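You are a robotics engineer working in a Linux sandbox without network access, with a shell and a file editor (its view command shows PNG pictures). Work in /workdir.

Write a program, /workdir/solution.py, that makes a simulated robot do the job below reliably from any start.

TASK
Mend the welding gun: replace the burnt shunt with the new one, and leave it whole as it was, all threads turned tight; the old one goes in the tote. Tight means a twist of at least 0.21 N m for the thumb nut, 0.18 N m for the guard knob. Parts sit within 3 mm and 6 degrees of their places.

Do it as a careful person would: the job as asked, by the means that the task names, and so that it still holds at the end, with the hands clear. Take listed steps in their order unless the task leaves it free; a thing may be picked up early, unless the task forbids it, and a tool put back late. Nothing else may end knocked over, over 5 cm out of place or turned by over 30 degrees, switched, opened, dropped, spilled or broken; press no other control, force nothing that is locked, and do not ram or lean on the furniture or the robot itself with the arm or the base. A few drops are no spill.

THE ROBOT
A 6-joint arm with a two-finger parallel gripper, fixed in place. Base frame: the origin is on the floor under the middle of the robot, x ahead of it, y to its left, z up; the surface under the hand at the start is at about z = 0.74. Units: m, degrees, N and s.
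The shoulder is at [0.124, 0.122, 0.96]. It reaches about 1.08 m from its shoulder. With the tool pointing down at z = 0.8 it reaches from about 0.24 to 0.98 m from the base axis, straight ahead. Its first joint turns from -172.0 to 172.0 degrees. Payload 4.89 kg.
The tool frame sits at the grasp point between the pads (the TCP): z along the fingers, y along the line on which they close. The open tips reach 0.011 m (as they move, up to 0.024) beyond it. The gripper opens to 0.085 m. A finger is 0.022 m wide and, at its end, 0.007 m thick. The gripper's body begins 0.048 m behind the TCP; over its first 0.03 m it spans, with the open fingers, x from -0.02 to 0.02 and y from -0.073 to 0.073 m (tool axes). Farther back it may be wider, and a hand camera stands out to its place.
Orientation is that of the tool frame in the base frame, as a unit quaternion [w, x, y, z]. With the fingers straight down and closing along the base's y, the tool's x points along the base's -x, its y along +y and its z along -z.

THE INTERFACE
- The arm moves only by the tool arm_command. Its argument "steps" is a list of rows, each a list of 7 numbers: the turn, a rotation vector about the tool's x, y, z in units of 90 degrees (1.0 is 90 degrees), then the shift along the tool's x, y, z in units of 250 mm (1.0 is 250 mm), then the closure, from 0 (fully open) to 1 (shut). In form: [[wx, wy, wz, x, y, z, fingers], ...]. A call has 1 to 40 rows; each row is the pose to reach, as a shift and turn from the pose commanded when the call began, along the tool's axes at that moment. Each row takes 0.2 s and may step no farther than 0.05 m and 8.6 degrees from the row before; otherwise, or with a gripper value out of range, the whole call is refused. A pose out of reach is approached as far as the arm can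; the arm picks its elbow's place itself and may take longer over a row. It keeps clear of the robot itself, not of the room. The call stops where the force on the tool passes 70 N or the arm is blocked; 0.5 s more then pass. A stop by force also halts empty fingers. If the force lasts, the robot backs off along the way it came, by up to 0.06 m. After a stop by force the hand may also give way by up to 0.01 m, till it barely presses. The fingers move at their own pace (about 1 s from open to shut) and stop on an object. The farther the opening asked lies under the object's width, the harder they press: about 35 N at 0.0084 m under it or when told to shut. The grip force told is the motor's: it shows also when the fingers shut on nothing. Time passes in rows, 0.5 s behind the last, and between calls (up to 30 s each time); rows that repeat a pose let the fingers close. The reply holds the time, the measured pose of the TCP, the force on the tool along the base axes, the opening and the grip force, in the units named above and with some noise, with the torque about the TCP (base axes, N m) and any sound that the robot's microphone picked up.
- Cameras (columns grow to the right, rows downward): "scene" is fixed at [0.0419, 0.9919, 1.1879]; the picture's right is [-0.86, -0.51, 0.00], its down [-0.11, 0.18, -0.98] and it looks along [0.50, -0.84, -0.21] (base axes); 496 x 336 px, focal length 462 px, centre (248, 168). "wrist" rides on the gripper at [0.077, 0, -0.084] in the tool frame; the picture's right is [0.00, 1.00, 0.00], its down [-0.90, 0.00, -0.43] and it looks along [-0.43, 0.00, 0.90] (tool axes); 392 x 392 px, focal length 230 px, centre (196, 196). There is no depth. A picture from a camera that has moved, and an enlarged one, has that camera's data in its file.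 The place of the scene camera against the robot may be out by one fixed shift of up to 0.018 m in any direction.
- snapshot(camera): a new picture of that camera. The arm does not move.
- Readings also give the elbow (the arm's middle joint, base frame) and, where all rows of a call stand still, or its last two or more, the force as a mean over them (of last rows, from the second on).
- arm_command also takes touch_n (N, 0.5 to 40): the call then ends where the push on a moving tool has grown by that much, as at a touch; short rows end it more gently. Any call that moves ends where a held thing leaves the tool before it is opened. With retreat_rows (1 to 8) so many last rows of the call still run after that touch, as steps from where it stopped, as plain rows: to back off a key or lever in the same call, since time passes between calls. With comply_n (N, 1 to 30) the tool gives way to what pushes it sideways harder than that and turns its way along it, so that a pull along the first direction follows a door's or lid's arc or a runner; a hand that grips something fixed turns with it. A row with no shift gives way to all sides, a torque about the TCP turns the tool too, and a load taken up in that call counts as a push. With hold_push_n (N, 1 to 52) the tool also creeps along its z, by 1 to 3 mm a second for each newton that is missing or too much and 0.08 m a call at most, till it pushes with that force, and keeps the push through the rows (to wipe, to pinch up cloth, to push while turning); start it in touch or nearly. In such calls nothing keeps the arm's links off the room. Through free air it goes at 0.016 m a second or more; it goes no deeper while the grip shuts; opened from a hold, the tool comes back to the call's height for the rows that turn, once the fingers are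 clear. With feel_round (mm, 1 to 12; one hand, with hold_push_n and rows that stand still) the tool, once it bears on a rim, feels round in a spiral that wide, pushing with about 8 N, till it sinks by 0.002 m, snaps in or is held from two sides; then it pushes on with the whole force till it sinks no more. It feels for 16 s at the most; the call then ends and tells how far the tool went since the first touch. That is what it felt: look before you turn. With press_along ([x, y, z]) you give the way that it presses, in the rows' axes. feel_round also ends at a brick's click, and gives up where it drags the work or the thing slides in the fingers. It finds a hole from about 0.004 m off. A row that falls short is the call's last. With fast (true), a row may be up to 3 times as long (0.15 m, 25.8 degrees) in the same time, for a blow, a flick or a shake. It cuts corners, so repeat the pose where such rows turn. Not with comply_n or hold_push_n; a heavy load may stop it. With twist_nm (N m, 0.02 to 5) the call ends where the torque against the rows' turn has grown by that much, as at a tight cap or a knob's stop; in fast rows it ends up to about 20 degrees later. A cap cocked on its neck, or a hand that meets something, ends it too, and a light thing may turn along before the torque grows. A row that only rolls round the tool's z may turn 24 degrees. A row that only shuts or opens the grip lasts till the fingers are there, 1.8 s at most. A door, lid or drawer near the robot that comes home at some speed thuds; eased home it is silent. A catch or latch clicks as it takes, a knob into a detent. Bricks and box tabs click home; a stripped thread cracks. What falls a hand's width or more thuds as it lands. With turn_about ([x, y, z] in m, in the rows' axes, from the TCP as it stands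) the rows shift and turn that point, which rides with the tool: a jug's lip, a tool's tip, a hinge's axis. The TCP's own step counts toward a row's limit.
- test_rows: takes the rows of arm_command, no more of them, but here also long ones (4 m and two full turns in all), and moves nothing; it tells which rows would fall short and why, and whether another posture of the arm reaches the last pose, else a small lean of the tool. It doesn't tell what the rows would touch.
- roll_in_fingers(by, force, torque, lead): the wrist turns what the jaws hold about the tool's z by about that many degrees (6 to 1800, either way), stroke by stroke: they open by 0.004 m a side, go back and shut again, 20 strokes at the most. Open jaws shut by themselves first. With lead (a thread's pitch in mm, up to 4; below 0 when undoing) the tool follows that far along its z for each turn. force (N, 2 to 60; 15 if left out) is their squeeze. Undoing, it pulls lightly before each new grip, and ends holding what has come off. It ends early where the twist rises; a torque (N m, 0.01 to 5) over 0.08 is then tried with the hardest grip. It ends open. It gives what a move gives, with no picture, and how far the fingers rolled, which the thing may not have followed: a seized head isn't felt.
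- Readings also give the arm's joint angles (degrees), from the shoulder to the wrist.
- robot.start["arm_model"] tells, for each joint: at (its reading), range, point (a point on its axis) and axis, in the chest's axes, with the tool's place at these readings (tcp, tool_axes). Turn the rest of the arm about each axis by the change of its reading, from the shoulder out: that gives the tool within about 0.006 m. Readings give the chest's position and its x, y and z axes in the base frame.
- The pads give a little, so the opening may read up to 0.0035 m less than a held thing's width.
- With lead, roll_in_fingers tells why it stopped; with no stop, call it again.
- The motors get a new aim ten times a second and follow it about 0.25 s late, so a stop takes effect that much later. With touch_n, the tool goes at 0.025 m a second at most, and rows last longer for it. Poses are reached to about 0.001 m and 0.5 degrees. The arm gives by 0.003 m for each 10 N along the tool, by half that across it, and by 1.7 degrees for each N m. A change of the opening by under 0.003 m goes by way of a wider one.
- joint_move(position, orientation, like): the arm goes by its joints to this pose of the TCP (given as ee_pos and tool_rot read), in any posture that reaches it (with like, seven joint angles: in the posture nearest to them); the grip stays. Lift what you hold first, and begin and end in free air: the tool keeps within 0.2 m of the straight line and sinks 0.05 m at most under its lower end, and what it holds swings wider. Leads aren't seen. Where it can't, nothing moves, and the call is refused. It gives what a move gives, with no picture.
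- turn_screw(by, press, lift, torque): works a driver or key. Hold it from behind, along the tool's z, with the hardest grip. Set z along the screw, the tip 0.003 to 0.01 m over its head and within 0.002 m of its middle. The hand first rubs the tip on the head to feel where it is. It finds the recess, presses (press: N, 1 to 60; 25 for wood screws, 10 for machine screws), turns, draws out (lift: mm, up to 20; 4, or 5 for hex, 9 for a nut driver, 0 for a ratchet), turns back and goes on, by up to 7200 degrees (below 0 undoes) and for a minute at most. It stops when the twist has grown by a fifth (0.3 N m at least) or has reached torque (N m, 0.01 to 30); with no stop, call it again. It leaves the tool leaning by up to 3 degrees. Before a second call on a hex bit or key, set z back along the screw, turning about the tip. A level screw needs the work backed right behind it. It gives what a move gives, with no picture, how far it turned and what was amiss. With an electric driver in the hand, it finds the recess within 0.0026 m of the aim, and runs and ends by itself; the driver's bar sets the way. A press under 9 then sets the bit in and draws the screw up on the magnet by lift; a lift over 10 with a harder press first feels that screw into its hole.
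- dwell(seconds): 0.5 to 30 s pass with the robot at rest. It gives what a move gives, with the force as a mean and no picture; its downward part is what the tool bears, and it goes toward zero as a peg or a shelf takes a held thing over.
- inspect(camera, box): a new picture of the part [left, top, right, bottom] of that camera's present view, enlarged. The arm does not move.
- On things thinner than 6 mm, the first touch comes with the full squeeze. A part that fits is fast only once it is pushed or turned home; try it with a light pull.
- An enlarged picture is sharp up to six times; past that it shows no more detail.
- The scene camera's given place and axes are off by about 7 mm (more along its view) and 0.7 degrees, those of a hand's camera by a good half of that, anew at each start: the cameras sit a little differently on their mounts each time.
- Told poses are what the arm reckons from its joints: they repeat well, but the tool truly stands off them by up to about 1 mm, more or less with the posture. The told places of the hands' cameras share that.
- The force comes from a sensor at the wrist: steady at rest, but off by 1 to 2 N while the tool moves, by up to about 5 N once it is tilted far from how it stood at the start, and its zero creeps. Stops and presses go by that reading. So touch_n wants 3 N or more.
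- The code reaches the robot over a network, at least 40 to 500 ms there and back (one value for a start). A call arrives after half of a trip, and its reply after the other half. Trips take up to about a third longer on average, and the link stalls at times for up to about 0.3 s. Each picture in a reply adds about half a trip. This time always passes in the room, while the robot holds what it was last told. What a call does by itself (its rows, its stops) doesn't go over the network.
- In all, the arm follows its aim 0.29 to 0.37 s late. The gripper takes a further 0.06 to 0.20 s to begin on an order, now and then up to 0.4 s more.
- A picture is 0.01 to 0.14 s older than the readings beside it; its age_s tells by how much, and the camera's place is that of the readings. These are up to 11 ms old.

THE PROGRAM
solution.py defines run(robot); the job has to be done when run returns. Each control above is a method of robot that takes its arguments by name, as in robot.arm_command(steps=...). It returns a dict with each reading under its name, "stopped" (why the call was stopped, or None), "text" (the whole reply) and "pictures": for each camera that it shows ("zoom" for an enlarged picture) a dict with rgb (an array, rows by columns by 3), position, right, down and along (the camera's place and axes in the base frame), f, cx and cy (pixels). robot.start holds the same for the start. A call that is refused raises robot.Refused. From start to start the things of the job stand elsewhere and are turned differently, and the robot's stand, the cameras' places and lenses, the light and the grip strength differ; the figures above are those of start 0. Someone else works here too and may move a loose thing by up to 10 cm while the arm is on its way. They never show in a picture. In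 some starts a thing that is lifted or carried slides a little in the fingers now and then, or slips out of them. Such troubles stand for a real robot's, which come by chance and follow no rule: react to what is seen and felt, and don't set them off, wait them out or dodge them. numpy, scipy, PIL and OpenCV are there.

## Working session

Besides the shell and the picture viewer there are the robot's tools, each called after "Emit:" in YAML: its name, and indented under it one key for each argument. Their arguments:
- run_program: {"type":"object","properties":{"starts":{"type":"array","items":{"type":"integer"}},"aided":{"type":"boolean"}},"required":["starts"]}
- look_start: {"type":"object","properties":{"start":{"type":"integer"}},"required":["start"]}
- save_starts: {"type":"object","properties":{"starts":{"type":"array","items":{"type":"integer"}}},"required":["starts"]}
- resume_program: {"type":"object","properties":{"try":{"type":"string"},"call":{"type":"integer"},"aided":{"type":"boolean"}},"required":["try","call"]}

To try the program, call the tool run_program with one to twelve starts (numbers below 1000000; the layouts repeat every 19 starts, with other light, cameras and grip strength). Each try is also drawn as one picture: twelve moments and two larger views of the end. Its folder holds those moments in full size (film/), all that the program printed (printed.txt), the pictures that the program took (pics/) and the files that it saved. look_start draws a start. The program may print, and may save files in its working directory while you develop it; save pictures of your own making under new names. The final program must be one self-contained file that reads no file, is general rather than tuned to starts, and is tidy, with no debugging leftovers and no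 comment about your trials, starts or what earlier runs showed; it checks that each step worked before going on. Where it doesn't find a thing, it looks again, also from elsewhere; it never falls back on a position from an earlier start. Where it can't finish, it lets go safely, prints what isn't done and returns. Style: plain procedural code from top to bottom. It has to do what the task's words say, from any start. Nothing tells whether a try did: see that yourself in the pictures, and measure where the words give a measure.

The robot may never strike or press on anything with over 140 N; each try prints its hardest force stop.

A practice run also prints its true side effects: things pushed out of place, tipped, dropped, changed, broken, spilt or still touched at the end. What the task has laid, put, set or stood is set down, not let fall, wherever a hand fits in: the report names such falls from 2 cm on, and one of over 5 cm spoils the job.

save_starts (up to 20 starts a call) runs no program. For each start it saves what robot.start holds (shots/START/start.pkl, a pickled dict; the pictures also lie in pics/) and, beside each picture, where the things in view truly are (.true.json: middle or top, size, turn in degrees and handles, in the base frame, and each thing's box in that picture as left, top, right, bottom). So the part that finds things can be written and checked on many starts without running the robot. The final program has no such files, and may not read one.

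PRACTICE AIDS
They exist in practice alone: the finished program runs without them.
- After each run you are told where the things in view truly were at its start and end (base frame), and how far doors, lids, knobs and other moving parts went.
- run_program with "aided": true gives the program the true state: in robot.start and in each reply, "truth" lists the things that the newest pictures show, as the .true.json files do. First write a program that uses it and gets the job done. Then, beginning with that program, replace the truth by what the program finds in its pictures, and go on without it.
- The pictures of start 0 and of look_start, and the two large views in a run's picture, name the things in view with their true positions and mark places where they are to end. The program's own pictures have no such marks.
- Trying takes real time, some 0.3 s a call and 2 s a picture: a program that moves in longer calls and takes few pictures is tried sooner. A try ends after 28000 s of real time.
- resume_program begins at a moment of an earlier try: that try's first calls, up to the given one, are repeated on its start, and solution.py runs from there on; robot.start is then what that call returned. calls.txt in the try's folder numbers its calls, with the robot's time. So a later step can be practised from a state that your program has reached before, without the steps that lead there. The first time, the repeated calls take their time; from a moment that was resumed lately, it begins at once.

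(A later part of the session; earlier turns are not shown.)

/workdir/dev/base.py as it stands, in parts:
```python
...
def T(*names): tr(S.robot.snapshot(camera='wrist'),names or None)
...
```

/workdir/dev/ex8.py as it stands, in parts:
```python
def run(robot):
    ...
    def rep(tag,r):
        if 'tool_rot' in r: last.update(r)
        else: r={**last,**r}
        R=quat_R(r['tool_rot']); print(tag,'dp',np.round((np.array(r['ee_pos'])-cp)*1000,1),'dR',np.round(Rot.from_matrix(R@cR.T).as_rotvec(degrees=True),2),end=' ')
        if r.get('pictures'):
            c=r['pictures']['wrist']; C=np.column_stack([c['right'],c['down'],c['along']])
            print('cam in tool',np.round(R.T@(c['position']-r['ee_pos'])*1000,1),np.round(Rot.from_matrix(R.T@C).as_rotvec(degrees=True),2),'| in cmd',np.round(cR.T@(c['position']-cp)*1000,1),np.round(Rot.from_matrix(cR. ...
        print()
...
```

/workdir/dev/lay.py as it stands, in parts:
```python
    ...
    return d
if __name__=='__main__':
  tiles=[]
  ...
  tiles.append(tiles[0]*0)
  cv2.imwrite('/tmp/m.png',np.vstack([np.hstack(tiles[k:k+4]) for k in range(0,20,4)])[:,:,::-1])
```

Emit:
run_program:
  starts: [1,3,4,5,6,9,10,15,17,18]
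  aided: true

```text
start 1: the program ran to its end; ended at 53 s after 36 calls; force stops 0; side effects: none; picture: runs/012_start1/film.png
truly, at the start (base frame, m): new shunt middle [0.158, 0.688, 0.761], turned -37.0 degrees; shunt guard middle [0.431, 0.502, 0.844], turned -45.0 degrees; guard knob middle [0.468, 0.465, 0.872], turned -45.0 degrees; burnt shunt middle [0.431, 0.502, 0.831], turned -45.0 degrees; tote top [0.741, 0.276, 0.744], turned -13.0 degrees
truly, at the end (base frame, m): new shunt middle [0.158, 0.688, 0.761], turned -37.0 degrees; shunt guard middle [0.431, 0.502, 0.844], turned -45.0 degrees; guard knob middle [0.468, 0.465, 0.872], turned -45.0 degrees; burnt shunt middle [0.431, 0.502, 0.831], turned -45.0 degrees; tote top [0.741, 0.276, 0.744], turned -13.0 degrees; tote middle [0.741, 0.276, 0.757], turned -13.0 degrees; leaflet middle [0.754, 0.713, 0.873], turned -45.0 degrees
down t31.9 | p[0.158, 0.6879, 0.7931] | q[-0.002, -0.448, 0.894, -0.001] | F[0.0, 0.1, 0.2] | T[0.0, 0.01, 0.01] | o0.0485 | grip_F0.1
grip t33.3 | p[0.158, 0.6879, 0.7934] | q[-0.001, -0.448, 0.894, -0.001] | F[-0.6, -1.7, 1.9] | mF[0.08, -0.28, 0.47] | T[0.16, -0.18, -0.04] | o0.0318 | grip_F40.8
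h0 t 34.3 o 0.0318 None (array([-0.9,  0. , 32. ]), np.float64(0.0), 0)
h1 t 36.1 o 0.0318 None (array([-0.6, -0.1, 32.2]), np.float64(0.0), 0)
h2 t 38.9 o 0.0318 None (array([-0.7, -0. , 31.7]), np.float64(0.0), 0)
h3 t 41.6 o 0.0318 None (array([ 0.1, -0.5, 31.6]), np.float64(0.0), 0)
h4 t 43.4 o 0.0318 None (array([-1. , -0.1, 32.3]), np.float64(0.0), 0)
tote t53.4 | p[0.7422, 0.2772, 0.9305] | q[0.001, 0.114, 0.993, 0.001] | F[-0.6, 0.0, 0.7] | T[0.01, -0.08, -0.01] | o0.0851 | grip_F0.0

start 3: the program ran to its end; ended at 74 s after 37 calls; force stops 0; side effects: none; picture: runs/012_start3/film.png
truly, at the start (base frame, m): new shunt middle [0.683, 0.112, 0.761], turned -92.0 degrees; shunt guard middle [0.66, -0.15, 0.844], turned -90.0 degrees; guard knob middle [0.66, -0.202, 0.872], turned -90.0 degrees; burnt shunt middle [0.66, -0.15, 0.831], turned -90.0 degrees; tote top [0.788, -0.469, 0.744], turned -119.0 degrees
truly, at the end (base frame, m): new shunt middle [0.684, 0.112, 0.761], turned -92.0 degrees; shunt guard middle [0.66, -0.15, 0.844], turned -90.0 degrees; guard knob middle [0.66, -0.202, 0.872], turned -90.0 degrees; tote top [0.788, -0.469, 0.744], turned -119.0 degrees; tote middle [0.788, -0.469, 0.757], turned -119.0 degrees; leaflet middle [0.972, -0.083, 0.873], turned -97.0 degrees
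down t41.5 | p[0.6826, 0.1116, 0.7931] | q[0.001, 0.02, 1.0, -0.001] | F[0.1, 0.0, 0.2] | T[0.01, 0.0, 0.02] | o0.0484 | grip_F0.0
grip t44.3 | p[0.6825, 0.1116, 0.7933] | q[0.001, 0.019, 1.0, -0.001] | F[-0.5, 0.2, 0.7] | mF[-0.21, -0.06, 0.83] | T[-0.03, -0.25, 0.02] | o0.032 | grip_F37.7
h0 t 45.9 o 0.032 None (array([-0.4, -0.2, 31.8]), np.float64(0.0), 0)
h1 t 48.8 o 0.032 None (array([-0.9, -0.1, 31.9]), np.float64(0.0), 1)
h2 t 52.4 o 0.032 None (array([-0.6, -0. , 31.6]), np.float64(0.0), 0)
h3 t 55.8 o 0.032 None (array([-0.7,  0.1, 31.9]), np.float64(0.0), 0)
h4 t 58.7 o 0.032 None (array([-0.8,  0.1, 31.5]), np.float64(0.0), 0)
tote t72.8 | p[0.7875, -0.4695, 0.9302] | q[0.003, 0.861, 0.508, 0.001] | F[0.3, 0.6, -0.3] | T[-0.1, 0.04, 0.0] | o0.085 | grip_F0.1

start 4: the program ran to its end; ended at 55 s after 36 calls; force stops 0; side effects: none; picture: runs/012_start4/film.png
truly, at the start (base frame, m): new shunt middle [0.522, 0.317, 0.761], turned 86.0 degrees; shunt guard middle [0.61, 0.1, 0.844], turned -90.0 degrees; guard knob middle [0.61, 0.048, 0.872], turned -90.0 degrees; burnt shunt middle [0.61, 0.1, 0.831], turned -90.0 degrees; tote top [0.679, -0.278, 0.744], turned -98.0 degrees
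truly, at the end (base frame, m): new shunt middle [0.522, 0.314, 0.761], turned 88.0 degrees; shunt guard middle [0.61, 0.1, 0.844], turned -90.0 degrees; guard knob middle [0.61, 0.048, 0.872], turned -90.0 degrees; burnt shunt middle [0.61, 0.1, 0.831], turned -90.0 degrees; tote top [0.679, -0.278, 0.744], turned -98.0 degrees; tote middle [0.679, -0.278, 0.757], turned -98.0 degrees
down t32.8 | p[0.5224, 0.3169, 0.8065] | q[0.002, 0.037, 0.999, -0.002] | F[-0.3, 0.7, 1.1] | T[-0.04, -0.05, 0.02] | o0.048 | grip_F0.0 | stopped in row 3: touch
grip t34.6 | p[0.5223, 0.3168, 0.8069] | q[0.002, 0.037, 0.999, -0.001] | F[-0.1, -0.4, 1.0] | mF[-0.3, 0.1, 1.16] | T[0.0, -0.04, 0.01] | o0.0 | grip_F30.5
h0 t 35.8 o 0.0 None (array([-0.6, -4.2, 58.5]), np.float64(2.0), 0)
h1 t 37.9 o 0.0 None (array([ 1.000e-01, -1.900e+00,  1.889e+02]), np.float64(2.0), 0)
h2 t 40.4 o 0.0 None (array([ 88.4, 212.8, 190.2]), np.float64(-2.0), 0)
h3 t 42.9 o 0.0 None (array([  0. ,  -2.2, 188.1]), np.float64(2.0), 0)
h4 t 44.9 o 0.0 None (array([-1.3, -2.3, 58.7]), np.float64(2.0), 0)
tote t54.8 | p[0.6801, -0.2784, 0.9325] | q[0.002, 0.755, 0.655, -0.002] | F[0.0, 0.4, 0.7] | T[-0.06, -0.01, 0.0] | o0.0848 | grip_F0.1

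start 5: the program ran to its end; ended at 65 s after 37 calls; force stops 0; side effects: none; picture: runs/012_start5/film.png
truly, at the start (base frame, m): new shunt middle [0.175, 0.524, 0.761], turned -166.0 degrees; shunt guard middle [0.361, 0.573, 0.844], turned -45.0 degrees; guard knob middle [0.397, 0.536, 0.872], turned -45.0 degrees; tote top [0.675, 0.415, 0.744], turned -18.0 degrees
truly, at the end (base frame, m): new shunt middle [0.175, 0.524, 0.761], turned -166.0 degrees; shunt guard middle [0.361, 0.573, 0.844], turned -45.0 degrees; guard knob middle [0.397, 0.536, 0.872], turned -45.0 degrees; tote top [0.675, 0.415, 0.744], turned -18.0 degrees; tote middle [0.675, 0.415, 0.757], turned -18.0 degrees; leaflet middle [0.65, 0.771, 0.873], turned -47.0 degrees
down t37.8 | p[0.175, 0.5237, 0.793] | q[-0.001, 0.789, -0.615, -0.001] | F[-0.4, 0.0, -0.2] | T[-0.01, -0.06, 0.01] | o0.0483 | grip_F0.1
grip t40.0 | p[0.175, 0.5237, 0.7933] | q[-0.001, 0.789, -0.615, -0.001] | F[-0.3, 0.9, 0.1] | mF[-0.11, 0.26, 0.36] | T[-0.13, -0.02, 0.01] | o0.0318 | grip_F40.4
h0 t 41.3 o 0.0318 None (array([ 0.7, -0.1, 31.8]), np.float64(0.0), 1)
h1 t 43.6 o 0.0318 None (array([ 0.3,  0.4, 32.6]), np.float64(0.0), 0)
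h2 t 46.9 o 0.0318 None (array([ 0.1, -0.4, 32.2]), np.float64(0.0), 1)
h3 t 50.0 o 0.0318 None (array([-0.5,  0.1, 31.7]), np.float64(0.0), 1)
h4 t 52.4 o 0.0318 None (array([ 0.7, -0. , 36.1]), np.float64(0.0), 0)
tote t64.2 | p[0.6753, 0.4149, 0.9303] | q[0.003, 0.155, 0.988, 0.0] | F[-0.3, 0.3, 0.0] | T[-0.05, -0.04, 0.0] | o0.0851 | grip_F0.0

start 6: the program ran to its end; ended at 53 s after 37 calls; force stops 0; side effects: none; picture: runs/012_start6/film.png
truly, at the start (base frame, m): new shunt middle [0.645, 0.183, 0.761], turned -89.0 degrees; shunt guard middle [0.61, -0.05, 0.844], turned -90.0 degrees; guard knob middle [0.61, -0.102, 0.872], turned -90.0 degrees; burnt shunt middle [0.61, -0.05, 0.831], turned -90.0 degrees; tote top [0.808, -0.295, 0.744], turned -119.0 degrees
truly, at the end (base frame, m): new shunt middle [0.645, 0.183, 0.761], turned -89.0 degrees; shunt guard middle [0.61, -0.05, 0.844], turned -90.0 degrees; guard knob middle [0.61, -0.102, 0.872], turned -90.0 degrees; burnt shunt middle [0.61, -0.05, 0.831], turned -90.0 degrees; tote top [0.808, -0.295, 0.744], turned -119.0 degrees; tote middle [0.808, -0.295, 0.757], turned -119.0 degrees; leaflet middle [0.868, 0.06, 0.873], turned -96.0 degrees
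down t31.6 | p[0.645, 0.1831, 0.7925] | q[0.001, -0.01, 1.0, 0.001] | F[-0.3, -0.8, 0.3] | T[0.12, -0.05, 0.02] | o0.0484 | grip_F0.1
grip t33.2 | p[0.6449, 0.1831, 0.7927] | q[0.001, -0.01, 1.0, 0.001] | F[-1.6, -0.5, 5.9] | mF[-0.15, -0.48, 0.49] | T[0.13, 0.33, -0.01] | o0.032 | grip_F37.2
h0 t 34.3 o 0.032 None (array([-0.4,  0.3, 31.2]), np.float64(0.0), 0)
h1 t 36.2 o 0.032 None (array([-0.6, -0.2, 31.7]), np.float64(0.0), 0)
h2 t 38.5 o 0.032 None (array([-0.5,  0.6, 31. ]), np.float64(0.0), 0)
h3 t 40.7 o 0.032 None (array([ 0.1,  0.5, 31.5]), np.float64(0.0), 1)
h4 t 42.5 o 0.032 None (array([-0.5,  0.3, 31.1]), np.float64(0.0), 0)
tote t53.2 | p[0.8076, -0.2952, 0.9303] | q[0.0, 0.863, 0.506, 0.001] | F[-0.6, 0.2, -0.8] | T[-0.03, -0.09, 0.01] | o0.0852 | grip_F0.0

start 9: the program ran to its end; ended at 64 s after 37 calls; force stops 0; side effects: none; picture: runs/012_start9/film.png
truly, at the start (base frame, m): new shunt middle [0.406, 0.82, 0.761], turned -10.0 degrees; shunt guard middle [0.502, 0.502, 0.844], turned -45.0 degrees; guard knob middle [0.539, 0.465, 0.872], turned -45.0 degrees; tote top [0.807, 0.333, 0.744], turned -63.0 degrees
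truly, at the end (base frame, m): new shunt middle [0.407, 0.819, 0.761], turned -10.0 degrees; shunt guard middle [0.502, 0.502, 0.844], turned -45.0 degrees; guard knob middle [0.539, 0.465, 0.872], turned -45.0 degrees; tote top [0.807, 0.333, 0.744], turned -63.0 degrees; tote middle [0.807, 0.333, 0.757], turned -63.0 degrees; leaflet middle [0.765, 0.75, 0.873], turned -42.0 degrees
down t35.9 | p[0.4056, 0.8207, 0.7925] | q[-0.001, -0.644, 0.765, 0.001] | F[0.0, -0.4, -0.2] | T[0.05, -0.01, -0.01] | o0.0484 | grip_F0.1
grip t38.6 | p[0.4061, 0.8208, 0.7925] | q[0.002, -0.644, 0.765, 0.0] | F[-0.8, -0.4, -0.6] | mF[0.05, -0.24, -0.27] | T[0.1, -0.08, 0.01] | o0.032 | grip_F34.9
h0 t 39.9 o 0.032 None (array([ 0.6, -1.3, 31. ]), np.float64(0.0), 0)
h1 t 42.9 o 0.032 None (array([ 0.7, -0.6, 30.6]), np.float64(0.0), 0)
h2 t 46.1 o 0.032 None (array([-0.1, -0.2, 30.4]), np.float64(0.0), 0)
h3 t 49.4 o 0.032 None (array([ 0.9, -0.7, 30.8]), np.float64(0.0), 1)
h4 t 51.6 o 0.032 None (array([ 0.4, -1. , 30.4]), np.float64(0.0), 0)
tote t63.7 | p[0.8063, 0.333, 0.9306] | q[-0.002, 0.524, 0.852, 0.002] | F[0.1, 0.2, -0.9] | T[-0.04, 0.0, -0.04] | o0.0851 | grip_F0.0

start 10: the program ran to its end; ended at 67 s after 37 calls; force stops 0; side effects: none; picture: runs/012_start10/film.png
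truly, at the start (base frame, m): new shunt middle [0.715, -0.283, 0.761], turned 69.0 degrees; shunt guard middle [0.502, -0.502, 0.844], turned -135.0 degrees; guard knob middle [0.465, -0.539, 0.872], turned -135.0 degrees; burnt shunt middle [0.502, -0.502, 0.831], turned -135.0 degrees; tote top [0.294, -0.848, 0.744], turned -161.0 degrees
truly, at the end (base frame, m): new shunt middle [0.728, -0.368, 0.761], turned 65.0 degrees; shunt guard middle [0.502, -0.502, 0.844], turned -135.0 degrees; guard knob middle [0.465, -0.539, 0.872], turned -135.0 degrees; tote top [0.294, -0.848, 0.744], turned -161.0 degrees; tote middle [0.294, -0.848, 0.757], turned -161.0 degrees
down t37.9 | p[0.7154, -0.2831, 0.7932] | q[0.001, 0.18, 0.984, -0.003] | F[0.0, -0.3, -0.4] | T[0.06, -0.01, 0.02] | o0.0484 | grip_F0.0
grip t40.1 | p[0.7155, -0.2832, 0.7931] | q[-0.001, 0.181, 0.984, 0.0] | F[0.3, -0.3, 0.6] | mF[0.27, -0.19, -0.12] | T[0.04, 0.02, 0.01] | o0.0 | grip_F34.9
h0 t 41.5 o 0.0 None (array([-42.7, -74.1,  58.7]), np.float64(-4.0), 0)
h1 t 44.0 o 0.0 None (array([-43.1, -75.3, 189.5]), np.float64(-4.0), 0)
h2 t 47.3 o 0.0 None (array([-64.7, 254.1, 189.7]), np.float64(20.0), 0)
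h3 t 50.6 o 0.0 None (array([-43.1, -74.7, 188.3]), np.float64(-4.0), 0)
h4 t 53.0 o 0.0 None (array([-41.8, -74.1,  58.8]), np.float64(-4.0), 0)
tote t66.7 | p[0.2932, -0.8483, 0.9309] | q[0.0, 0.987, 0.163, -0.001] | F[0.4, 0.0, 0.1] | T[0.01, 0.07, -0.01] | o0.085 | grip_F0.0

start 15: the program ran to its end; ended at 54 s after 37 calls; force stops 0; side effects: none; picture: runs/012_start15/film.png
truly, at the start (base frame, m): new shunt middle [0.599, 0.297, 0.761], turned 105.0 degrees; shunt guard middle [0.559, 0.559, 0.844], turned 135.0 degrees; guard knob middle [0.522, 0.595, 0.872], turned 135.0 degrees; burnt shunt middle [0.559, 0.559, 0.831], turned 135.0 degrees; tote top [0.296, 0.749, 0.744], turned 137.0 degrees; leaflet middle [0.274, 0.338, 0.873], turned 134.0 degrees
truly, at the end (base frame, m): new shunt middle [0.599, 0.297, 0.761], turned 106.0 degrees; shunt guard middle [0.559, 0.559, 0.844], turned 135.0 degrees; guard knob middle [0.522, 0.595, 0.872], turned 135.0 degrees; burnt shunt middle [0.559, 0.559, 0.831], turned 135.0 degrees; tote top [0.296, 0.749, 0.744], turned 137.0 degrees; tote middle [0.296, 0.749, 0.757], turned 137.0 degrees; leaflet middle [0.274, 0.338, 0.873], turned 134.0 degrees
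down t32.4 | p[0.5995, 0.2967, 0.8039] | q[-0.001, -0.128, 0.992, 0.003] | F[-0.7, -1.2, 2.2] | T[0.16, 0.01, 0.06] | o0.0484 | grip_F0.0 | stopped in row 3: touch
grip t34.0 | p[0.5995, 0.297, 0.804] | q[-0.001, -0.128, 0.992, -0.002] | F[-0.1, -0.4, 0.3] | mF[0.08, -0.28, 0.55] | T[-0.01, 0.03, 0.02] | o0.032 | grip_F35.9
h0 t 35.0 o 0.032 None (array([ 0.4, -0.3, 42.6]), np.float64(1.0), 1)
h1 t 36.8 o 0.032 None (array([ 1.2,  0.5, 42.4]), np.float64(1.0), 0)
h2 t 39.3 o 0.032 None (array([ 1. , -0.1, 42.4]), np.float64(0.0), 0)
h3 t 41.7 o 0.032 None (array([ 1.1, -0.2, 42.4]), np.float64(1.0), 0)
h4 t 43.5 o 0.032 None (array([ 0.6,  0.2, 42.8]), np.float64(1.0), 0)
tote t54.0 | p[0.2962, 0.7482, 0.9306] | q[0.001, 0.93, -0.367, 0.0] | F[0.6, -0.6, 0.5] | T[0.11, 0.07, 0.0] | o0.0852 | grip_F0.1

start 17: the program ran to its end; ended at 55 s after 37 calls; force stops 0; side effects: none; picture: runs/012_start17/film.png
truly, at the start (base frame, m): new shunt middle [0.423, 0.258, 0.761], turned 128.0 degrees; shunt guard middle [0.61, -0.05, 0.844], turned -90.0 degrees; guard knob middle [0.61, -0.102, 0.872], turned -90.0 degrees; burnt shunt middle [0.61, -0.05, 0.831], turned -90.0 degrees; tote top [0.79, -0.375, 0.744], turned -110.0 degrees
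truly, at the end (base frame, m): new shunt middle [0.423, 0.258, 0.761], turned 128.0 degrees; shunt guard middle [0.61, -0.05, 0.844], turned -90.0 degrees; guard knob middle [0.61, -0.102, 0.872], turned -90.0 degrees; burnt shunt middle [0.61, -0.05, 0.831], turned -90.0 degrees; tote top [0.79, -0.375, 0.744], turned -110.0 degrees; tote middle [0.79, -0.375, 0.757], turned -110.0 degrees
down t30.9 | p[0.4238, 0.2585, 0.7926] | q[0.0, -0.327, 0.945, -0.001] | F[-0.2, 0.9, -0.6] | T[-0.13, -0.05, -0.01] | o0.0483 | grip_F0.1
grip t32.5 | p[0.4237, 0.2586, 0.7926] | q[0.001, -0.323, 0.946, -0.001] | F[-0.6, 0.3, -1.1] | mF[-0.34, 0.23, -0.31] | T[0.04, -0.18, 0.03] | o0.0318 | grip_F42.0
h0 t 33.6 o 0.0318 None (array([ 0.1,  0.1, 31.1]), np.float64(0.0), 1)
h1 t 35.5 o 0.0318 None (array([ 0.9, -0.2, 31. ]), np.float64(0.0), 0)
h2 t 38.6 o 0.0318 None (array([ 0.2, -0.1, 30.8]), np.float64(0.0), 0)
h3 t 41.7 o 0.0318 None (array([ 0.6, -0.2, 31.3]), np.float64(0.0), 0)
h4 t 43.5 o 0.0318 None (array([ 0.3,  0.3, 31.5]), np.float64(0.0), 0)
tote t54.5 | p[0.7904, -0.3739, 0.9299] | q[-0.003, 0.818, 0.575, -0.001] | F[-0.8, 0.5, -1.0] | T[-0.07, -0.13, 0.01] | o0.0851 | grip_F0.0

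start 18: the program ran to its end; ended at 59 s after 37 calls; force stops 0; side effects: none; picture: runs/012_start18/film.png
truly, at the start (base frame, m): new shunt middle [0.694, 0.418, 0.761], turned 116.0 degrees; shunt guard middle [0.76, 0.05, 0.844], turned -90.0 degrees; guard knob middle [0.76, -0.002, 0.872], turned -90.0 degrees; burnt shunt middle [0.76, 0.05, 0.831], turned -90.0 degrees; tote top [0.951, -0.19, 0.744], turned -105.0 degrees
truly, at the end (base frame, m): new shunt middle [0.694, 0.418, 0.761], turned 116.0 degrees; shunt guard middle [0.76, 0.05, 0.844], turned -90.0 degrees; guard knob middle [0.76, -0.002, 0.872], turned -90.0 degrees; burnt shunt middle [0.76, 0.05, 0.831], turned -90.0 degrees; tote top [0.951, -0.19, 0.744], turned -105.0 degrees; tote middle [0.951, -0.19, 0.757], turned -105.0 degrees; leaflet middle [1.034, 0.194, 0.873], turned -92.0 degrees
down t33.5 | p[0.6938, 0.4178, 0.7933] | q[-0.001, -0.226, 0.974, -0.002] | F[-0.2, 0.2, -0.3] | T[-0.02, -0.03, 0.01] | o0.0484 | grip_F0.1
grip t35.2 | p[0.6937, 0.4177, 0.7931] | q[0.0, -0.226, 0.974, 0.0] | F[-1.5, -0.9, 1.7] | mF[-0.47, 0.42, 0.12] | T[0.01, 0.27, 0.04] | o0.0319 | grip_F36.9
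h0 t 36.4 o 0.0319 None (array([ 0.1, -0.7, 31.4]), np.float64(0.0), 0)
h1 t 38.3 o 0.0319 None (array([-0.2, -0.3, 31.4]), np.float64(0.0), 0)
h2 t 41.5 o 0.0319 None (array([ 0.6,  0.1, 32.4]), np.float64(0.0), 0)
h3 t 44.6 o 0.0319 None (array([-0.3, -1.1, 31. ]), np.float64(0.0), 0)
h4 t 46.6 o 0.0319 None (array([ 0.2, -0.2, 31.6]), np.float64(0.0), 0)
tote t58.4 | p[0.9439, -0.1745, 0.9329] | q[0.005, 0.775, 0.632, 0.003] | F[0.3, 0.7, -0.9] | T[-0.09, 0.03, 0.01] | o0.0851 | grip_F0.1 | out of reach, approached as far as the arm can: row 4 (row 4: joint 3 at its end (1 is at the shoulder); short by 0.017 m and 3.0 degrees)
```

```bash
cd /workdir; ls runs; cat > dev/lm.py <<'EOF'
import sys,pickle,numpy as np,cv2
# lm.py cols scale run:name ...
cols=int(sys.argv[1]); sc=float(sys.argv[2]); T=[]
for a in sys.argv[3:]:
    run,names=a.split(':'); L=pickle.load(open(f'/workdir/runs/{run}/log.pkl','rb'))
    for n in names.split(','):
        for e in L:
            if e['name']==n:
                im=cv2.resize(e['pic']['rgb'],None,fx=sc,fy=sc,interpolation=cv2.INTER_CUBIC if sc>1 else cv2.INTER_AREA).copy()
                cv2.putText(im,run[4:]+' '+n,(3,12),0,0.4,(0,255,0)); T.append(im)
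while len(T)%cols: T.append(T[0]*0)
cv2.imwrite('/tmp/m.png',np.vstack([np.hstack(T[k:k+cols]) for k in range(0,len(T),cols)])[:,:,::-1])
EOF
python3 dev/lm.py 4 1 012_start4:over0,over1,shunt0,shunt_open 012_start15:over0,over1,shunt0,shunt_open 012_start10:cal0,cal1,shunt0,shunt_open
```

```text
002_start0
003_start0
004_start0
005_start0
006_start0
007_start0
008_start0
009_start0
010_start0
011_start0
012_start1
012_start10
012_start15
012_start17
012_start18
012_start3
012_start4
012_start5
012_start6
012_start9
```

View /tmp/m.png

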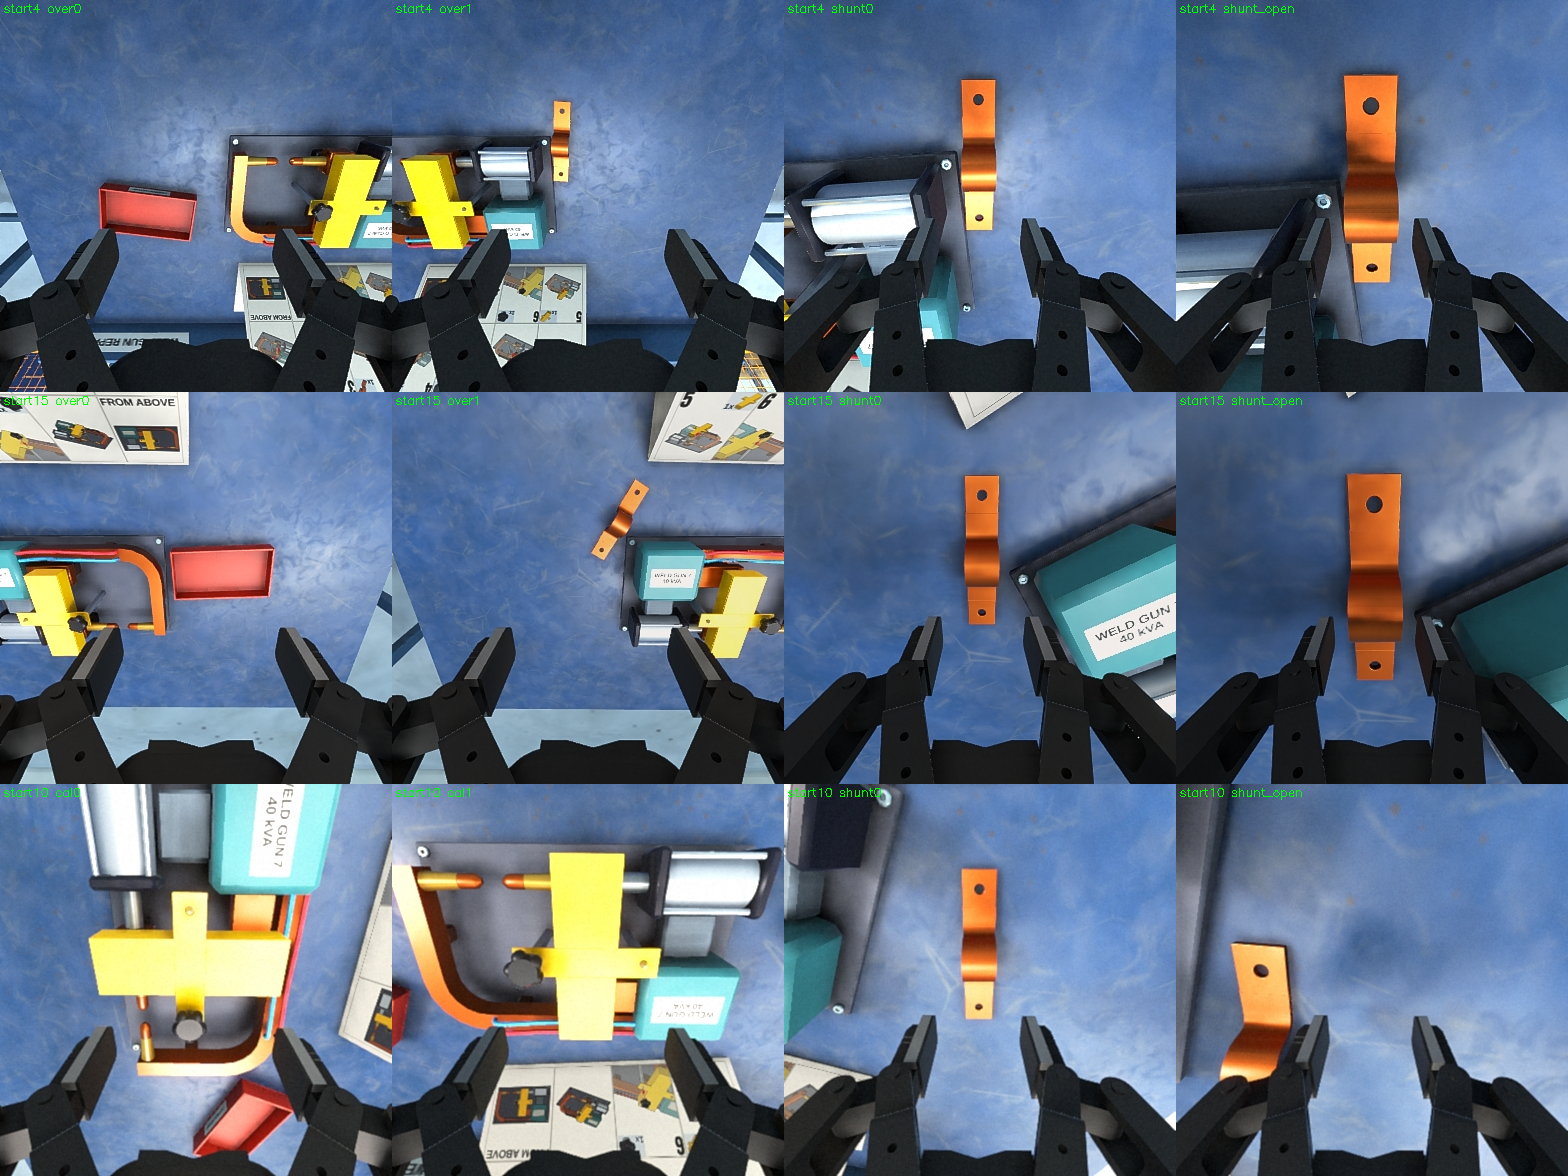

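```bash
cd /workdir; cat > dev/geo.py <<'EOF'
import numpy as np, cv2, pickle, glob, json
from scipy.spatial.transform import Rotation as Rot
from scipy.optimize import least_squares
from scipy.ndimage import map_coordinates
def Rz(a): return Rot.from_euler('z',a,degrees=True).as_matrix()
def mk(pic):
    C=np.column_stack([pic['right'],pic['down'],pic['along']]); u,_,v=np.linalg.svd(C)
    return dict(img=pic['rgb'].astype('f4'),pos=np.array(pic['position']),C=u@v,f=pic['f'],c=np.array([pic['cx'],pic['cy']])-0.5)
def cor(cam,x): return dict(cam,pos=cam['pos']+cam['C']@x[:3],C=cam['C']@Rot.from_rotvec(x[3:6]).as_matrix())
def proj(cam,P):
    d=(np.asarray(P)-cam['pos'])@cam['C']; return cam['c']+cam['f']*d[...,:2]/d[...,2:]
def plane(cam,uv,z):
    uv=np.asarray(uv,float); d=np.concatenate([(uv-cam['c'])/cam['f'],np.ones(uv.shape[:-1]+(1,))],-1)@cam['C'].T
    return cam['pos']+d*((z-cam['pos'][2])/d[...,2:])
def samp(img,uv):
    uv=uv.astype('f4'); return cv2.remap(img,uv[...,0],uv[...,1],cv2.INTER_CUBIC,borderMode=cv2.BORDER_REPLICATE)
def edges(cam,P,T,reach):
    uv=proj(cam,P); t=proj(cam,P+1e-4*T)-uv; n=np.column_stack([t[:,1],-t[:,0]]); n/=np.linalg.norm(n,axis=1)[:,None]
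    s=np.arange(-reach,reach+.01,.25)
    pr=samp(cv2.GaussianBlur(cam['img'],(0,0),0.7),uv[:,None]+s[None,:,None]*n[:,None])
    g=np.linalg.norm(pr[:,4:]-pr[:,:-4],axis=2); s=s[2:-2]
    k=np.argmax(g,1); i=np.arange(len(k))
    w=np.clip(g-0.6*g[i,k][:,None],0,None)*(abs(s[None]-s[k][:,None])<2); off=(w*s).sum(1)/(w.sum(1)+1e-9)
    ok=(g[i,k]>10)&(uv>4).all(1)&(uv<387).all(1)&(k>0)&(k<len(s)-1)
    return uv+off[:,None]*n,n,ok
def guard(d,cam,o,R,ns=10):
    L,W,l,w,H,h,dz=d; P=[];T=[]
    for su in(1,-1):
        for sv in (1,-1):
            for a,b,n,z0,dep in (((L,0),(L,W-.002),(1,0),0,H),((w+.004,W),(L-.002,W),(0,1),0,H),((w,W+.006),(w,l-.002),(1,0),dz,h),((0,l),(w-.002,l),(0,1),dz,h)):
                a=np.array([a[0]*su,a[1]*sv,z0]);b=np.array([b[0]*su,b[1]*sv,z0]);n=np.array([n[0]*su,n[1]*sv,0.])
                front=(R@n)@(cam['pos']-(o+R@a))>0
                p=a+(b-a)*np.linspace(0,1,ns)[:,None]-[0,0,dep*front]
                P.append(p);T.append(np.tile((b-a)/np.linalg.norm(b-a),(ns,1)))
    return np.vstack(P),np.vstack(T)
def calib(cams,c,a,d,freed=False,z=0.861):
    x=np.r_[np.zeros(6),c[0],c[1],a,d]
    x0=x.copy()
    for reach in (10,6,3,2.5):
        E=[]
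        for cam in cams:
            k=cor(cam,x); o=np.r_[x[6:8],z]; R=Rz(x[8]); P,T=guard(x[9:],k,o,R)
            E.append((k,o,R,*edges(k,o+P@R.T,T@R.T,reach)))
        def res(y):
            out=[]
            for cam,(k0,o0,R0,t,n,ok) in zip(cams,E):
                P,_=guard(y[9:],k0,o0,R0)
                out.append(((proj(cor(cam,y),np.r_[y[6:8],z]+P@Rz(y[8]).T)-t)*n).sum(1)[ok])
            return np.r_[np.concatenate(out),(y[9:]-x0[9:])*(100 if freed and reach<4 else 1e5)]
        s=least_squares(res,x,loss='cauchy',f_scale=reach/8,x_scale=np.r_[[1e-3]*8,.1,[1e-3]*7]); x=s.x
    return x,np.median(abs(s.fun))
def log(run): return {e['name']:e for e in pickle.load(open(f'/workdir/runs/{run}/log.pkl','rb'))}
if __name__=='__main__':
    out={}
    for run in sorted(glob.glob('/workdir/runs/012_*')):
        run=run.split('/')[-1]; L=log(run); g=[t for t in L['cal1']['truth'] if t['name']=='shunt guard'][0]
        cams=[mk(L['cal%d'%k]['pic']) for k in range(4)]
        x,r=calib(cams,g['centre'],g['yaw']+90,[.088,.028,.066,.013,.033,.0025,0],True)
        out[run]=x
        print(run,'dt',np.round(x[:3]*1e3,1),'dR',np.round(np.degrees(x[3:6]),2),'gun err',np.round((x[6:8]-g['centre'][:2])*1e3,1),round(x[8]-g['yaw']-90,2),'dims',np.round(x[9:]*1e3,1),round(r,2))
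    pickle.dump(out,open('/tmp/cal.pkl','wb'))
EOF
python3 dev/geo.py
```

```text
012_start1 dt [-1.3  1.9 -6. ] dR [-0.19  0.07 -0.43] gun err [-0.2 -0.2] 0.25 dims [88.2 28.1 66.3 14.1 33.6  1.3 -0.3] 0.1
012_start10 dt [ 1.2 -2.7 -6.4] dR [ 0.35 -0.09 -0.07] gun err [0.6 0.5] -0.63 dims [88.9 28.5 66.9 14.5 33.   0.8 -0. ] 0.12
012_start15 dt [-0.8  0.3 -8.6] dR [ 0.13 -0.42  0.58] gun err [-0.1 -0.3] -0.75 dims [88.4 28.2 66.3 14.2 32.4  1.2 -0.3] 0.12
012_start17 dt [ 0.8 -3.4 -5.1] dR [-0.13  0.24 -0.37] gun err [-1. -0.] 0.42 dims [89.2 28.5 67.2 14.5 33.9  0.2 -0.6] 0.12
012_start18 dt [-1.9 -1.2 -6.7] dR [ 0.08  0.3  -0.05] gun err [-0.1  0.1] 0.05 dims [88.9 28.4 66.8 14.2 32.2  1.2  0.2] 0.09
012_start3 dt [ -4.    1.3 -10.9] dR [-0.23  0.14 -0.3 ] gun err [-0.6 -0.8] 0.27 dims [88.6 28.3 66.4 14.1 31.5  1.6  0.1] 0.12
012_start4 dt [-0.2  2.2 -7.4] dR [-0.36  0.1   0.37] gun err [-0.4 -0.1] -0.41 dims [88.6 28.2 66.6 14.2 32.2  1.4 -0.4] 0.13
012_start5 dt [ 0.8 -4.  -8.8] dR [ 0.43  0.21 -0.86] gun err [-0.2 -0.1] 0.53 dims [88.4 28.2 66.5 14.2 33.   0.6 -0.5] 0.1
012_start6 dt [-1.9  6.4 -3. ] dR [0.02 0.45 0.03] gun err [ 0.2 -1. ] 0.26 dims [88.2 28.2 66.2 14.2 32.7  1.1 -0. ] 0.11
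012_start9 dt [2.6 0.6 5.2] dR [ 0.11 -0.31  0.69] gun err [-1.2  0.8] -0.74 dims [88.9 28.3 66.7 14.2 32.   1.8  0.2] 0.09
```

```bash
cd /workdir; cat > dev/cal2.py <<'EOF'
from geo import *
import geo
def proj2(cam,P):
    d=(np.asarray(P)-cam['pos'])@cam['C']; q=d[...,:2]/d[...,2:]
    return cam['c']+cam['f']*q*(1+cam.get('k',0)*(q**2).sum(-1,keepdims=True))
geo.proj=proj2
def cor2(cam,x): return dict(cor(cam,x),f=cam['f']*(1+x[9]),k=x[10],c=cam['c']+x[11:13])
D=[.088,.028,.066,.014,.033,.002,0]
def calib2(cams,c,a,free,z=0.861):
    x=np.r_[np.zeros(6),c[0],c[1],a,0,0,0,0,0]
    for reach in (10,6,3,2.5,2.5):
        E=[]
        for cam in cams:
            k=cor2(cam,x); o=np.r_[x[6:8],z]; R=Rz(x[8]); P,T=guard(D,k,o,R)
            t,n,ok=edges(k,o+P@R.T,T@R.T,reach)
            uv=proj2(k,o+P@R.T); sg=np.sign(((uv-proj2(k,o+0.98*P*[1,1,0]@R.T+P*[0,0,1]))*n).sum(1))
            E.append((P,t,n,ok&((uv[:,1]<225)|(abs(uv[:,0]-196)<70)&(uv[:,1]<340)),sg))
        def res(y):
            out=[(((proj2(cor2(cam,y),np.r_[y[6:8],z]+P@Rz(y[8]).T)-t)*n).sum(1)+y[13]*sg)[ok] for cam,(P,t,n,ok,sg) in zip(cams,E)]
            return np.r_[np.concatenate(out),y[9:]*np.where(np.array(free)*(reach<4),0.01,1e4)]
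        s=least_squares(res,x,loss='cauchy',f_scale=reach/8,x_scale=np.r_[[1e-3]*8,.1,1e-3,1e-3,1,1,1]); x=s.x
    return x,np.median(abs(s.fun))
if __name__=='__main__':
  for free in ([0,0,0,0,1],[1,1,0,0,1]):
    out={}
    for run in sorted(glob.glob('/workdir/runs/012_*')):
        run=run.split('/')[-1]; L=log(run); g=[t for t in L['cal1']['truth'] if t['name']=='shunt guard'][0]
        cams=[mk(L[k]['pic']) for k in ('cal0','cal1','cal2','cal3','over0','over1')]
        x,r=calib2(cams,g['centre'],g['yaw']+90,free); out[run]=x
        print(run,'dt',np.round(x[:3]*1e3,1),'dR',np.round(np.degrees(x[3:6]),2),'gun err',np.round((x[6:8]-g['centre'][:2])*1e3,1),round(x[8]-g['yaw']-90,2),'f,k,c,b',np.round(x[9:],3),round(r,2))
    pickle.dump(out,open('/tmp/cal%d.pkl'%free[0],'wb'))
EOF
cd dev; python3 cal2.py
```

```text
012_start1 dt [-0.9  2.1 -5.6] dR [-0.14 -0.03 -0.25] gun err [-0.1 -0.2] 0.05 f,k,c,b [ 0.     0.    -0.    -0.     0.027] 0.13
012_start10 dt [ 0.3 -3.2 -4.9] dR [ 0.24  0.18 -0.65] gun err [0.5 0.4] -0.01 f,k,c,b [-0.   -0.    0.    0.    0.32] 0.16
012_start15 dt [-0.8  0.2 -7.8] dR [ 0.12 -0.33 -0.22] gun err [-0.1 -0.4] 0.05 f,k,c,b [ 0.    -0.     0.     0.     0.006] 0.14
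012_start17 dt [ 0.7 -3.1 -2.4] dR [-0.05  0.2   0.29] gun err [-0.9 -0.1] -0.21 f,k,c,b [ 0.     0.    -0.     0.     0.136] 0.2
012_start18 dt [-1.8 -1.3 -4.6] dR [ 0.12  0.28 -0.03] gun err [-0.   0.2] 0.02 f,k,c,b [ 0.     0.    -0.    -0.     0.031] 0.14
012_start3 dt [-4.   1.4 -9.6] dR [-0.15  0.13  0.01] gun err [-0.6 -0.8] -0.04 f,k,c,b [ 0.     0.    -0.     0.     0.018] 0.15
012_start4 dt [-0.5  2.9 -6.3] dR [-0.14  0.22 -0.04] gun err [-0.3 -0.2] 0.0 f,k,c,b [-0.    -0.     0.     0.     0.069] 0.16
012_start5 dt [ 0.8 -4.6 -8.2] dR [ 0.26  0.16 -0.27] gun err [-0.2 -0.1] -0.05 f,k,c,b [-0.     0.    -0.     0.     0.139] 0.13
012_start6 dt [-1.8  6.3 -2.6] dR [0.02 0.4  0.37] gun err [ 0.3 -1. ] -0.09 f,k,c,b [-0.    -0.    -0.     0.     0.068] 0.13
012_start9 dt [2.  0.5 6.9] dR [ 0.16 -0.08 -0.12] gun err [-1.2  0.7] 0.11 f,k,c,b [0.    0.    0.    0.    0.045] 0.16
012_start1 dt [-0.9  2.1 -5.7] dR [-0.14 -0.03 -0.26] gun err [-0.1 -0.2] 0.06 f,k,c,b [ 0.001 -0.001 -0.     0.     0.027] 0.13
012_start10 dt [ 0.3 -3.2 -4.7] dR [ 0.24  0.17 -0.64] gun err [0.5 0.4] -0.01 f,k,c,b [-0.002  0.002 -0.     0.     0.324] 0.15
012_start15 dt [-0.8  0.2 -7.8] dR [ 0.12 -0.33 -0.22] gun err [-0.1 -0.4] 0.05 f,k,c,b [ 0.001 -0.001  0.     0.    -0.   ] 0.14
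012_start17 dt [ 0.6 -3.2 -3.5] dR [-0.09  0.23  0.3 ] gun err [-0.9 -0.1] -0.22 f,k,c,b [ 0.005 -0.    -0.     0.     0.172] 0.15
012_start18 dt [-1.8 -1.3 -5.1] dR [ 0.11  0.29 -0.03] gun err [-0.   0.2] 0.02 f,k,c,b [ 0.002 -0.    -0.     0.     0.044] 0.12
012_start3 dt [-4.   1.4 -9.6] dR [-0.16  0.14  0.01] gun err [-0.6 -0.7] -0.04 f,k,c,b [-0.     0.001 -0.     0.     0.022] 0.15
012_start4 dt [-0.5  3.  -6.3] dR [-0.13  0.21 -0.04] gun err [-0.3 -0.2] -0.0 f,k,c,b [ 0.001 -0.002  0.     0.     0.067] 0.16
012_start5 dt [ 0.8 -4.6 -8. ] dR [ 0.26  0.16 -0.27] gun err [-0.2 -0.1] -0.05 f,k,c,b [-0.001  0.001 -0.     0.     0.134] 0.13
012_start6 dt [-1.8  6.3 -2.5] dR [0.02 0.4  0.37] gun err [ 0.3 -1. ] -0.09 f,k,c,b [-0.     0.    -0.     0.     0.068] 0.12
012_start9 dt [2.1 0.5 6.4] dR [ 0.16 -0.09 -0.12] gun err [-1.3  0.7] 0.1 f,k,c,b [ 0.003 -0.001  0.     0.     0.046] 0.13
```

```bash
cd /workdir/dev; cat > meas.py <<'EOF'
from cal2 import *
def ld(run,n): 
    pic,p,R=pickle.load(open(f'/workdir/runs/{run}/{n}.pkl','rb')); return mk(pic)
cams=[ld('002_start0',n) for n in('g1','g2','g3')]+[ld('004_start0','a4'),mk(pickle.load(open('../shots/0/start.pkl','rb'))['pictures']['wrist'])]
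X0,r=calib2(cams,[0.61,0],0,[0,0,0,0,1])
def ortho(cam,o,a,z,ur,vr,res=0.0005,step=0.01):
    us=np.arange(ur[1],ur[0],-res); vs=np.arange(vr[1],vr[0],-res); U,V=np.meshgrid(us,vs,indexing='ij')
    P=np.dstack([U,V,0*U])@Rz(a).T+[o[0],o[1],z]
    im=np.clip(samp(cam['img'],proj(cam,P)),0,255).astype('u1').copy()
    for u in np.arange(np.ceil(ur[0]/step),ur[1]/step):
        y=int((ur[1]-u*step)/res); im[y:y+1,::4]=(0,255,0); cv2.putText(im,'%d'%round(u*step*1000),(0,y),0,0.35,(255,255,255))
    for v in np.arange(np.ceil(vr[0]/step),vr[1]/step):
        x=int((vr[1]-v*step)/res); im[::4,x:x+1]=(0,255,0); cv2.putText(im,'%d'%round(v*step*1000),(x,10),0,0.35,(255,255,255))
    return im
if __name__=='__main__':
    print(np.round(X0,4),r)
    C=pickle.load(open('/tmp/cal0.pkl','rb'))
    L=log('012_start15'); x=C['012_start15']
    ims=[ortho(cor(mk(L['over1']['pic']),x),x[6:8],x[8],0.748,(-.14,.16),(-.02,.24),step=.02),ortho(cor(mk(L['over0']['pic']),x),x[6:8],x[8],0.748,(-.14,.16),(-.26,0),step=.02)]
    L=log('012_start4'); x=C['012_start4']
    ims+=[ortho(cor(mk(L[n]['pic']),x),x[6:8],x[8],0.83,(-.14,.16),(-.02,.24),step=.02) for n in('cal1','over1')]
    cv2.imwrite('/tmp/m.png',np.hstack(ims)[:,:,::-1])
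EOF
python3 meas.py
```

```text
[ 0.0064  0.     -0.0013  0.0008 -0.0007 -0.0125  0.6098  0.0009  0.3845
 -0.     -0.     -0.      0.      0.1523] 0.15039224906567766
```

View /tmp/m.png

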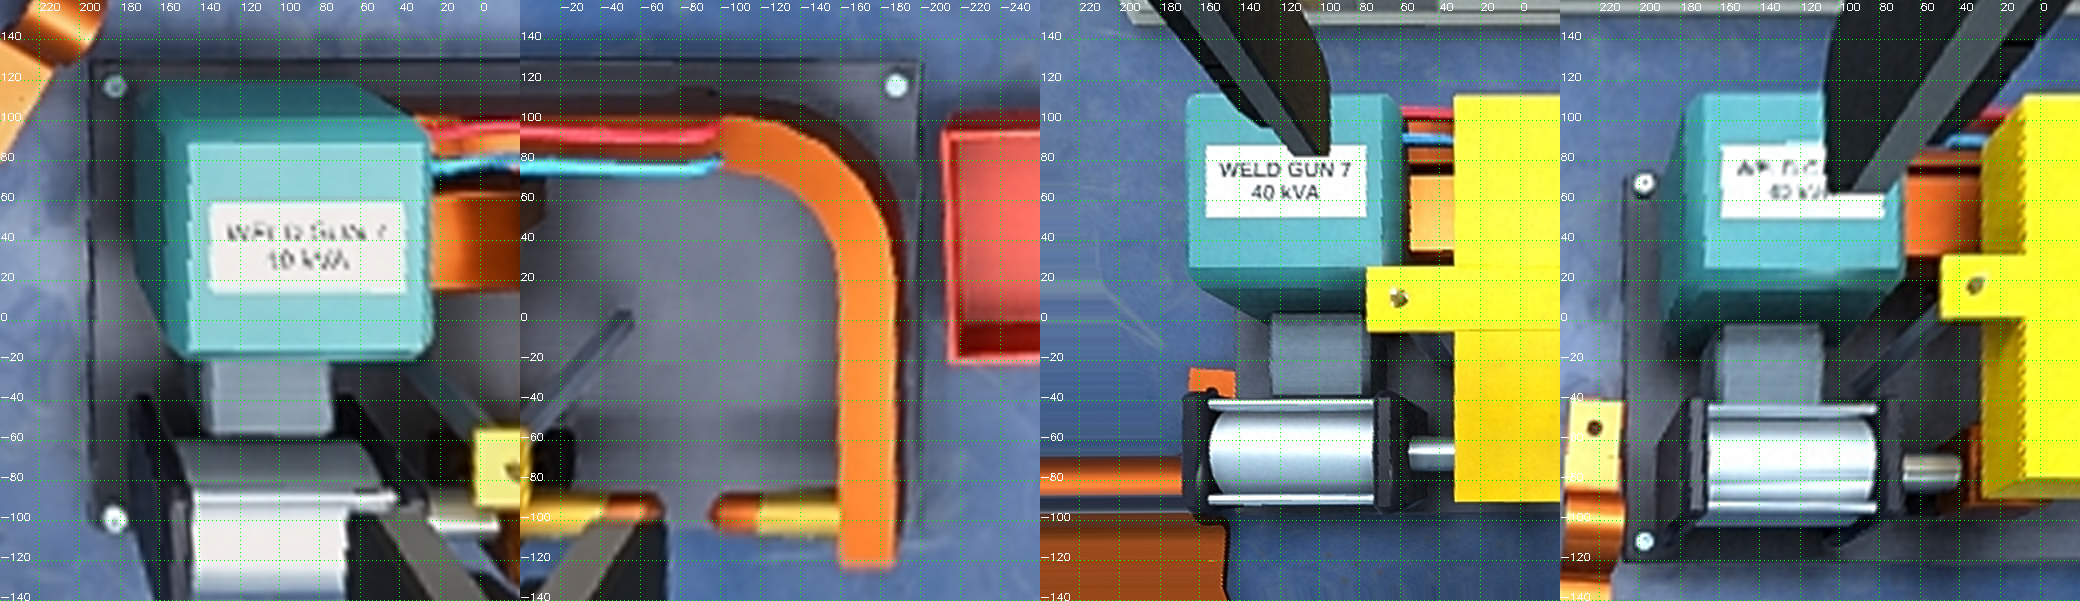

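```bash
cd /workdir/dev; cat > meas2.py <<'EOF'
from meas import *
def circ(cam,c,z,r,sector=(0,360),fixz=True):
    a=np.radians(np.linspace(*sector,72,endpoint=False)); D=np.column_stack([np.cos(a),np.sin(a),0*a]); T=np.column_stack([-D[:,1],D[:,0],0*a])
    x=np.array([c[0],c[1],r]); sc=cam['f']/230
    for reach in (4*sc,2.5*sc,2+sc/2,2+sc/2):
        t,n,ok=edges(cam,[x[0],x[1],z]+x[2]*D,T,reach)
        s=least_squares(lambda y:((proj(cam,[y[0],y[1],z]+y[2]*D)-t)*n).sum(1)[ok],x,loss='cauchy',f_scale=.5,x_scale=1e-3); x=s.x
    return np.round(x*1e3,2),round(np.median(abs(s.fun)),2),ok.sum()
K=lambda run,n: cor(ld(run,n),X0)
k=K('002_start0','g2z'); print('knob top',circ(k,[.61,-.052],.884,.013))
k=K('005_start0','a3')
for x in(.545,.675): print('nut',circ(k,[x,0],.844,.0147),circ(k,[x,0],.844,.004))
k=K('006_start0','n0_1'); print('washer',circ(k,[.545,0],.826,.015),'tip',circ(k,[.545,0],.838,.003))
k=K('006_start0','n1_1'); print('washer',circ(k,[.675,0],.826,.015),'tip',circ(k,[.675,0],.838,.003))
k=K('007_start0','n0_1'); print('held washer',circ(k,[.5455,0],.8745,.015),circ(k,[.5455,0],.8745,.0044))
k=K('005_start0','a1'); print('guard holes',circ(k,[.61,-.052],.8854,.004),circ(k,[.61,.052],.8854,.004))
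k=K('004_start0','a5'); print('m6 tip',circ(k,[.61,-.052],.873,.002))
C=pickle.load(open('/tmp/cal0.pkl','rb')); ims=[]
for run in('012_start1','012_start6'):
    L=log(run); e=L['shunt_open']; k=cor(mk(e['pic']),C[run]); t=[t for t in e['truth'] if t['name']=='new shunt'][0]; c=np.array(t['centre']); d=Rz(t['yaw']+90)[:,0]
    print('shunt holes',[circ(k,c+s*d*.065,.746,.005) for s in(1,-1)])
ims.append(ortho(k,c,t['yaw']+90,.746,(-.09,.09),(-.03,.03),res=.00025))
ims.append(ortho(K('002_start0','g2z'),[.61,-.052],0,.878,(-.09,.09),(-.03,.03),res=.00025))
# side view of the shunt: plane v=+0.016
k=K('005_start0','a5'); us=np.arange(.09,-.09,-.00025); zs=np.arange(.80,.88,.00025); U,Z=np.meshgrid(us,zs,indexing='ij')
im=np.clip(samp(k['img'],proj(k,np.dstack([.61+U,0*U+.0168,Z])))*2.5,0,255).astype('u1'); im[::40,::4]=(0,255,0); im[::4,::40]=(0,255,0); ims.append(im)
L=log('012_start3'); e=L['tote']; k=cor(mk(e['pic']),C['012_start3'])
ims.append(ortho(k,[.788,-.469],-119,.775,(-.18,.18),(-.08,.08),step=.02))
cv2.imwrite('/tmp/m.png',np.hstack([i[:720] for i in ims])[:,:,::-1])
EOF
python3 meas2.py | sed 's/np.float64//g; s/array//g; s/np.int64//g'
```

```text
knob top (([609.66, -51.79,  12.81]), (0.4), (46))
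nut (([5.4475e+02, 3.4000e-01, 1.4830e+01]), (0.27), (70)) (([5.447e+02, 3.600e-01, 4.180e+00]), (0.07), (72))
nut (([674.86,   1.18,  15.07]), (0.19), (68)) (([674.78,   1.21,   3.84]), (0.06), (55))
washer (([544.68,   1.12,  15.55]), (0.17), (63)) tip (([544.65,   1.12,   3.06]), (0.11), (72))
washer (([674.69,   0.77,  15.52]), (0.17), (54)) tip (([674.68,   0.76,   3.06]), (0.09), (72))
held washer (([545.4 ,   1.06,  15.57]), (0.32), (64)) (([545.35,   1.06,   4.51]), (0.07), (72))
guard holes (([609.79, -50.79,   3.74]), (0.14), (72)) (([608.93,  53.35,   3.85]), (0.08), (72))
m6 tip (([609.76, -50.82,   2.04]), (0.06), (72))
shunt holes [(([197.04, 739.05,   4.64]), (0.08), (72)), (([118.43, 635.75,   4.96]), (0.09), (72))]
shunt holes [(([710.19, 183.23,   4.55]), (0.09), (72)), (([580.56, 181.56,   4.9 ]), (0.07), (72))]
```

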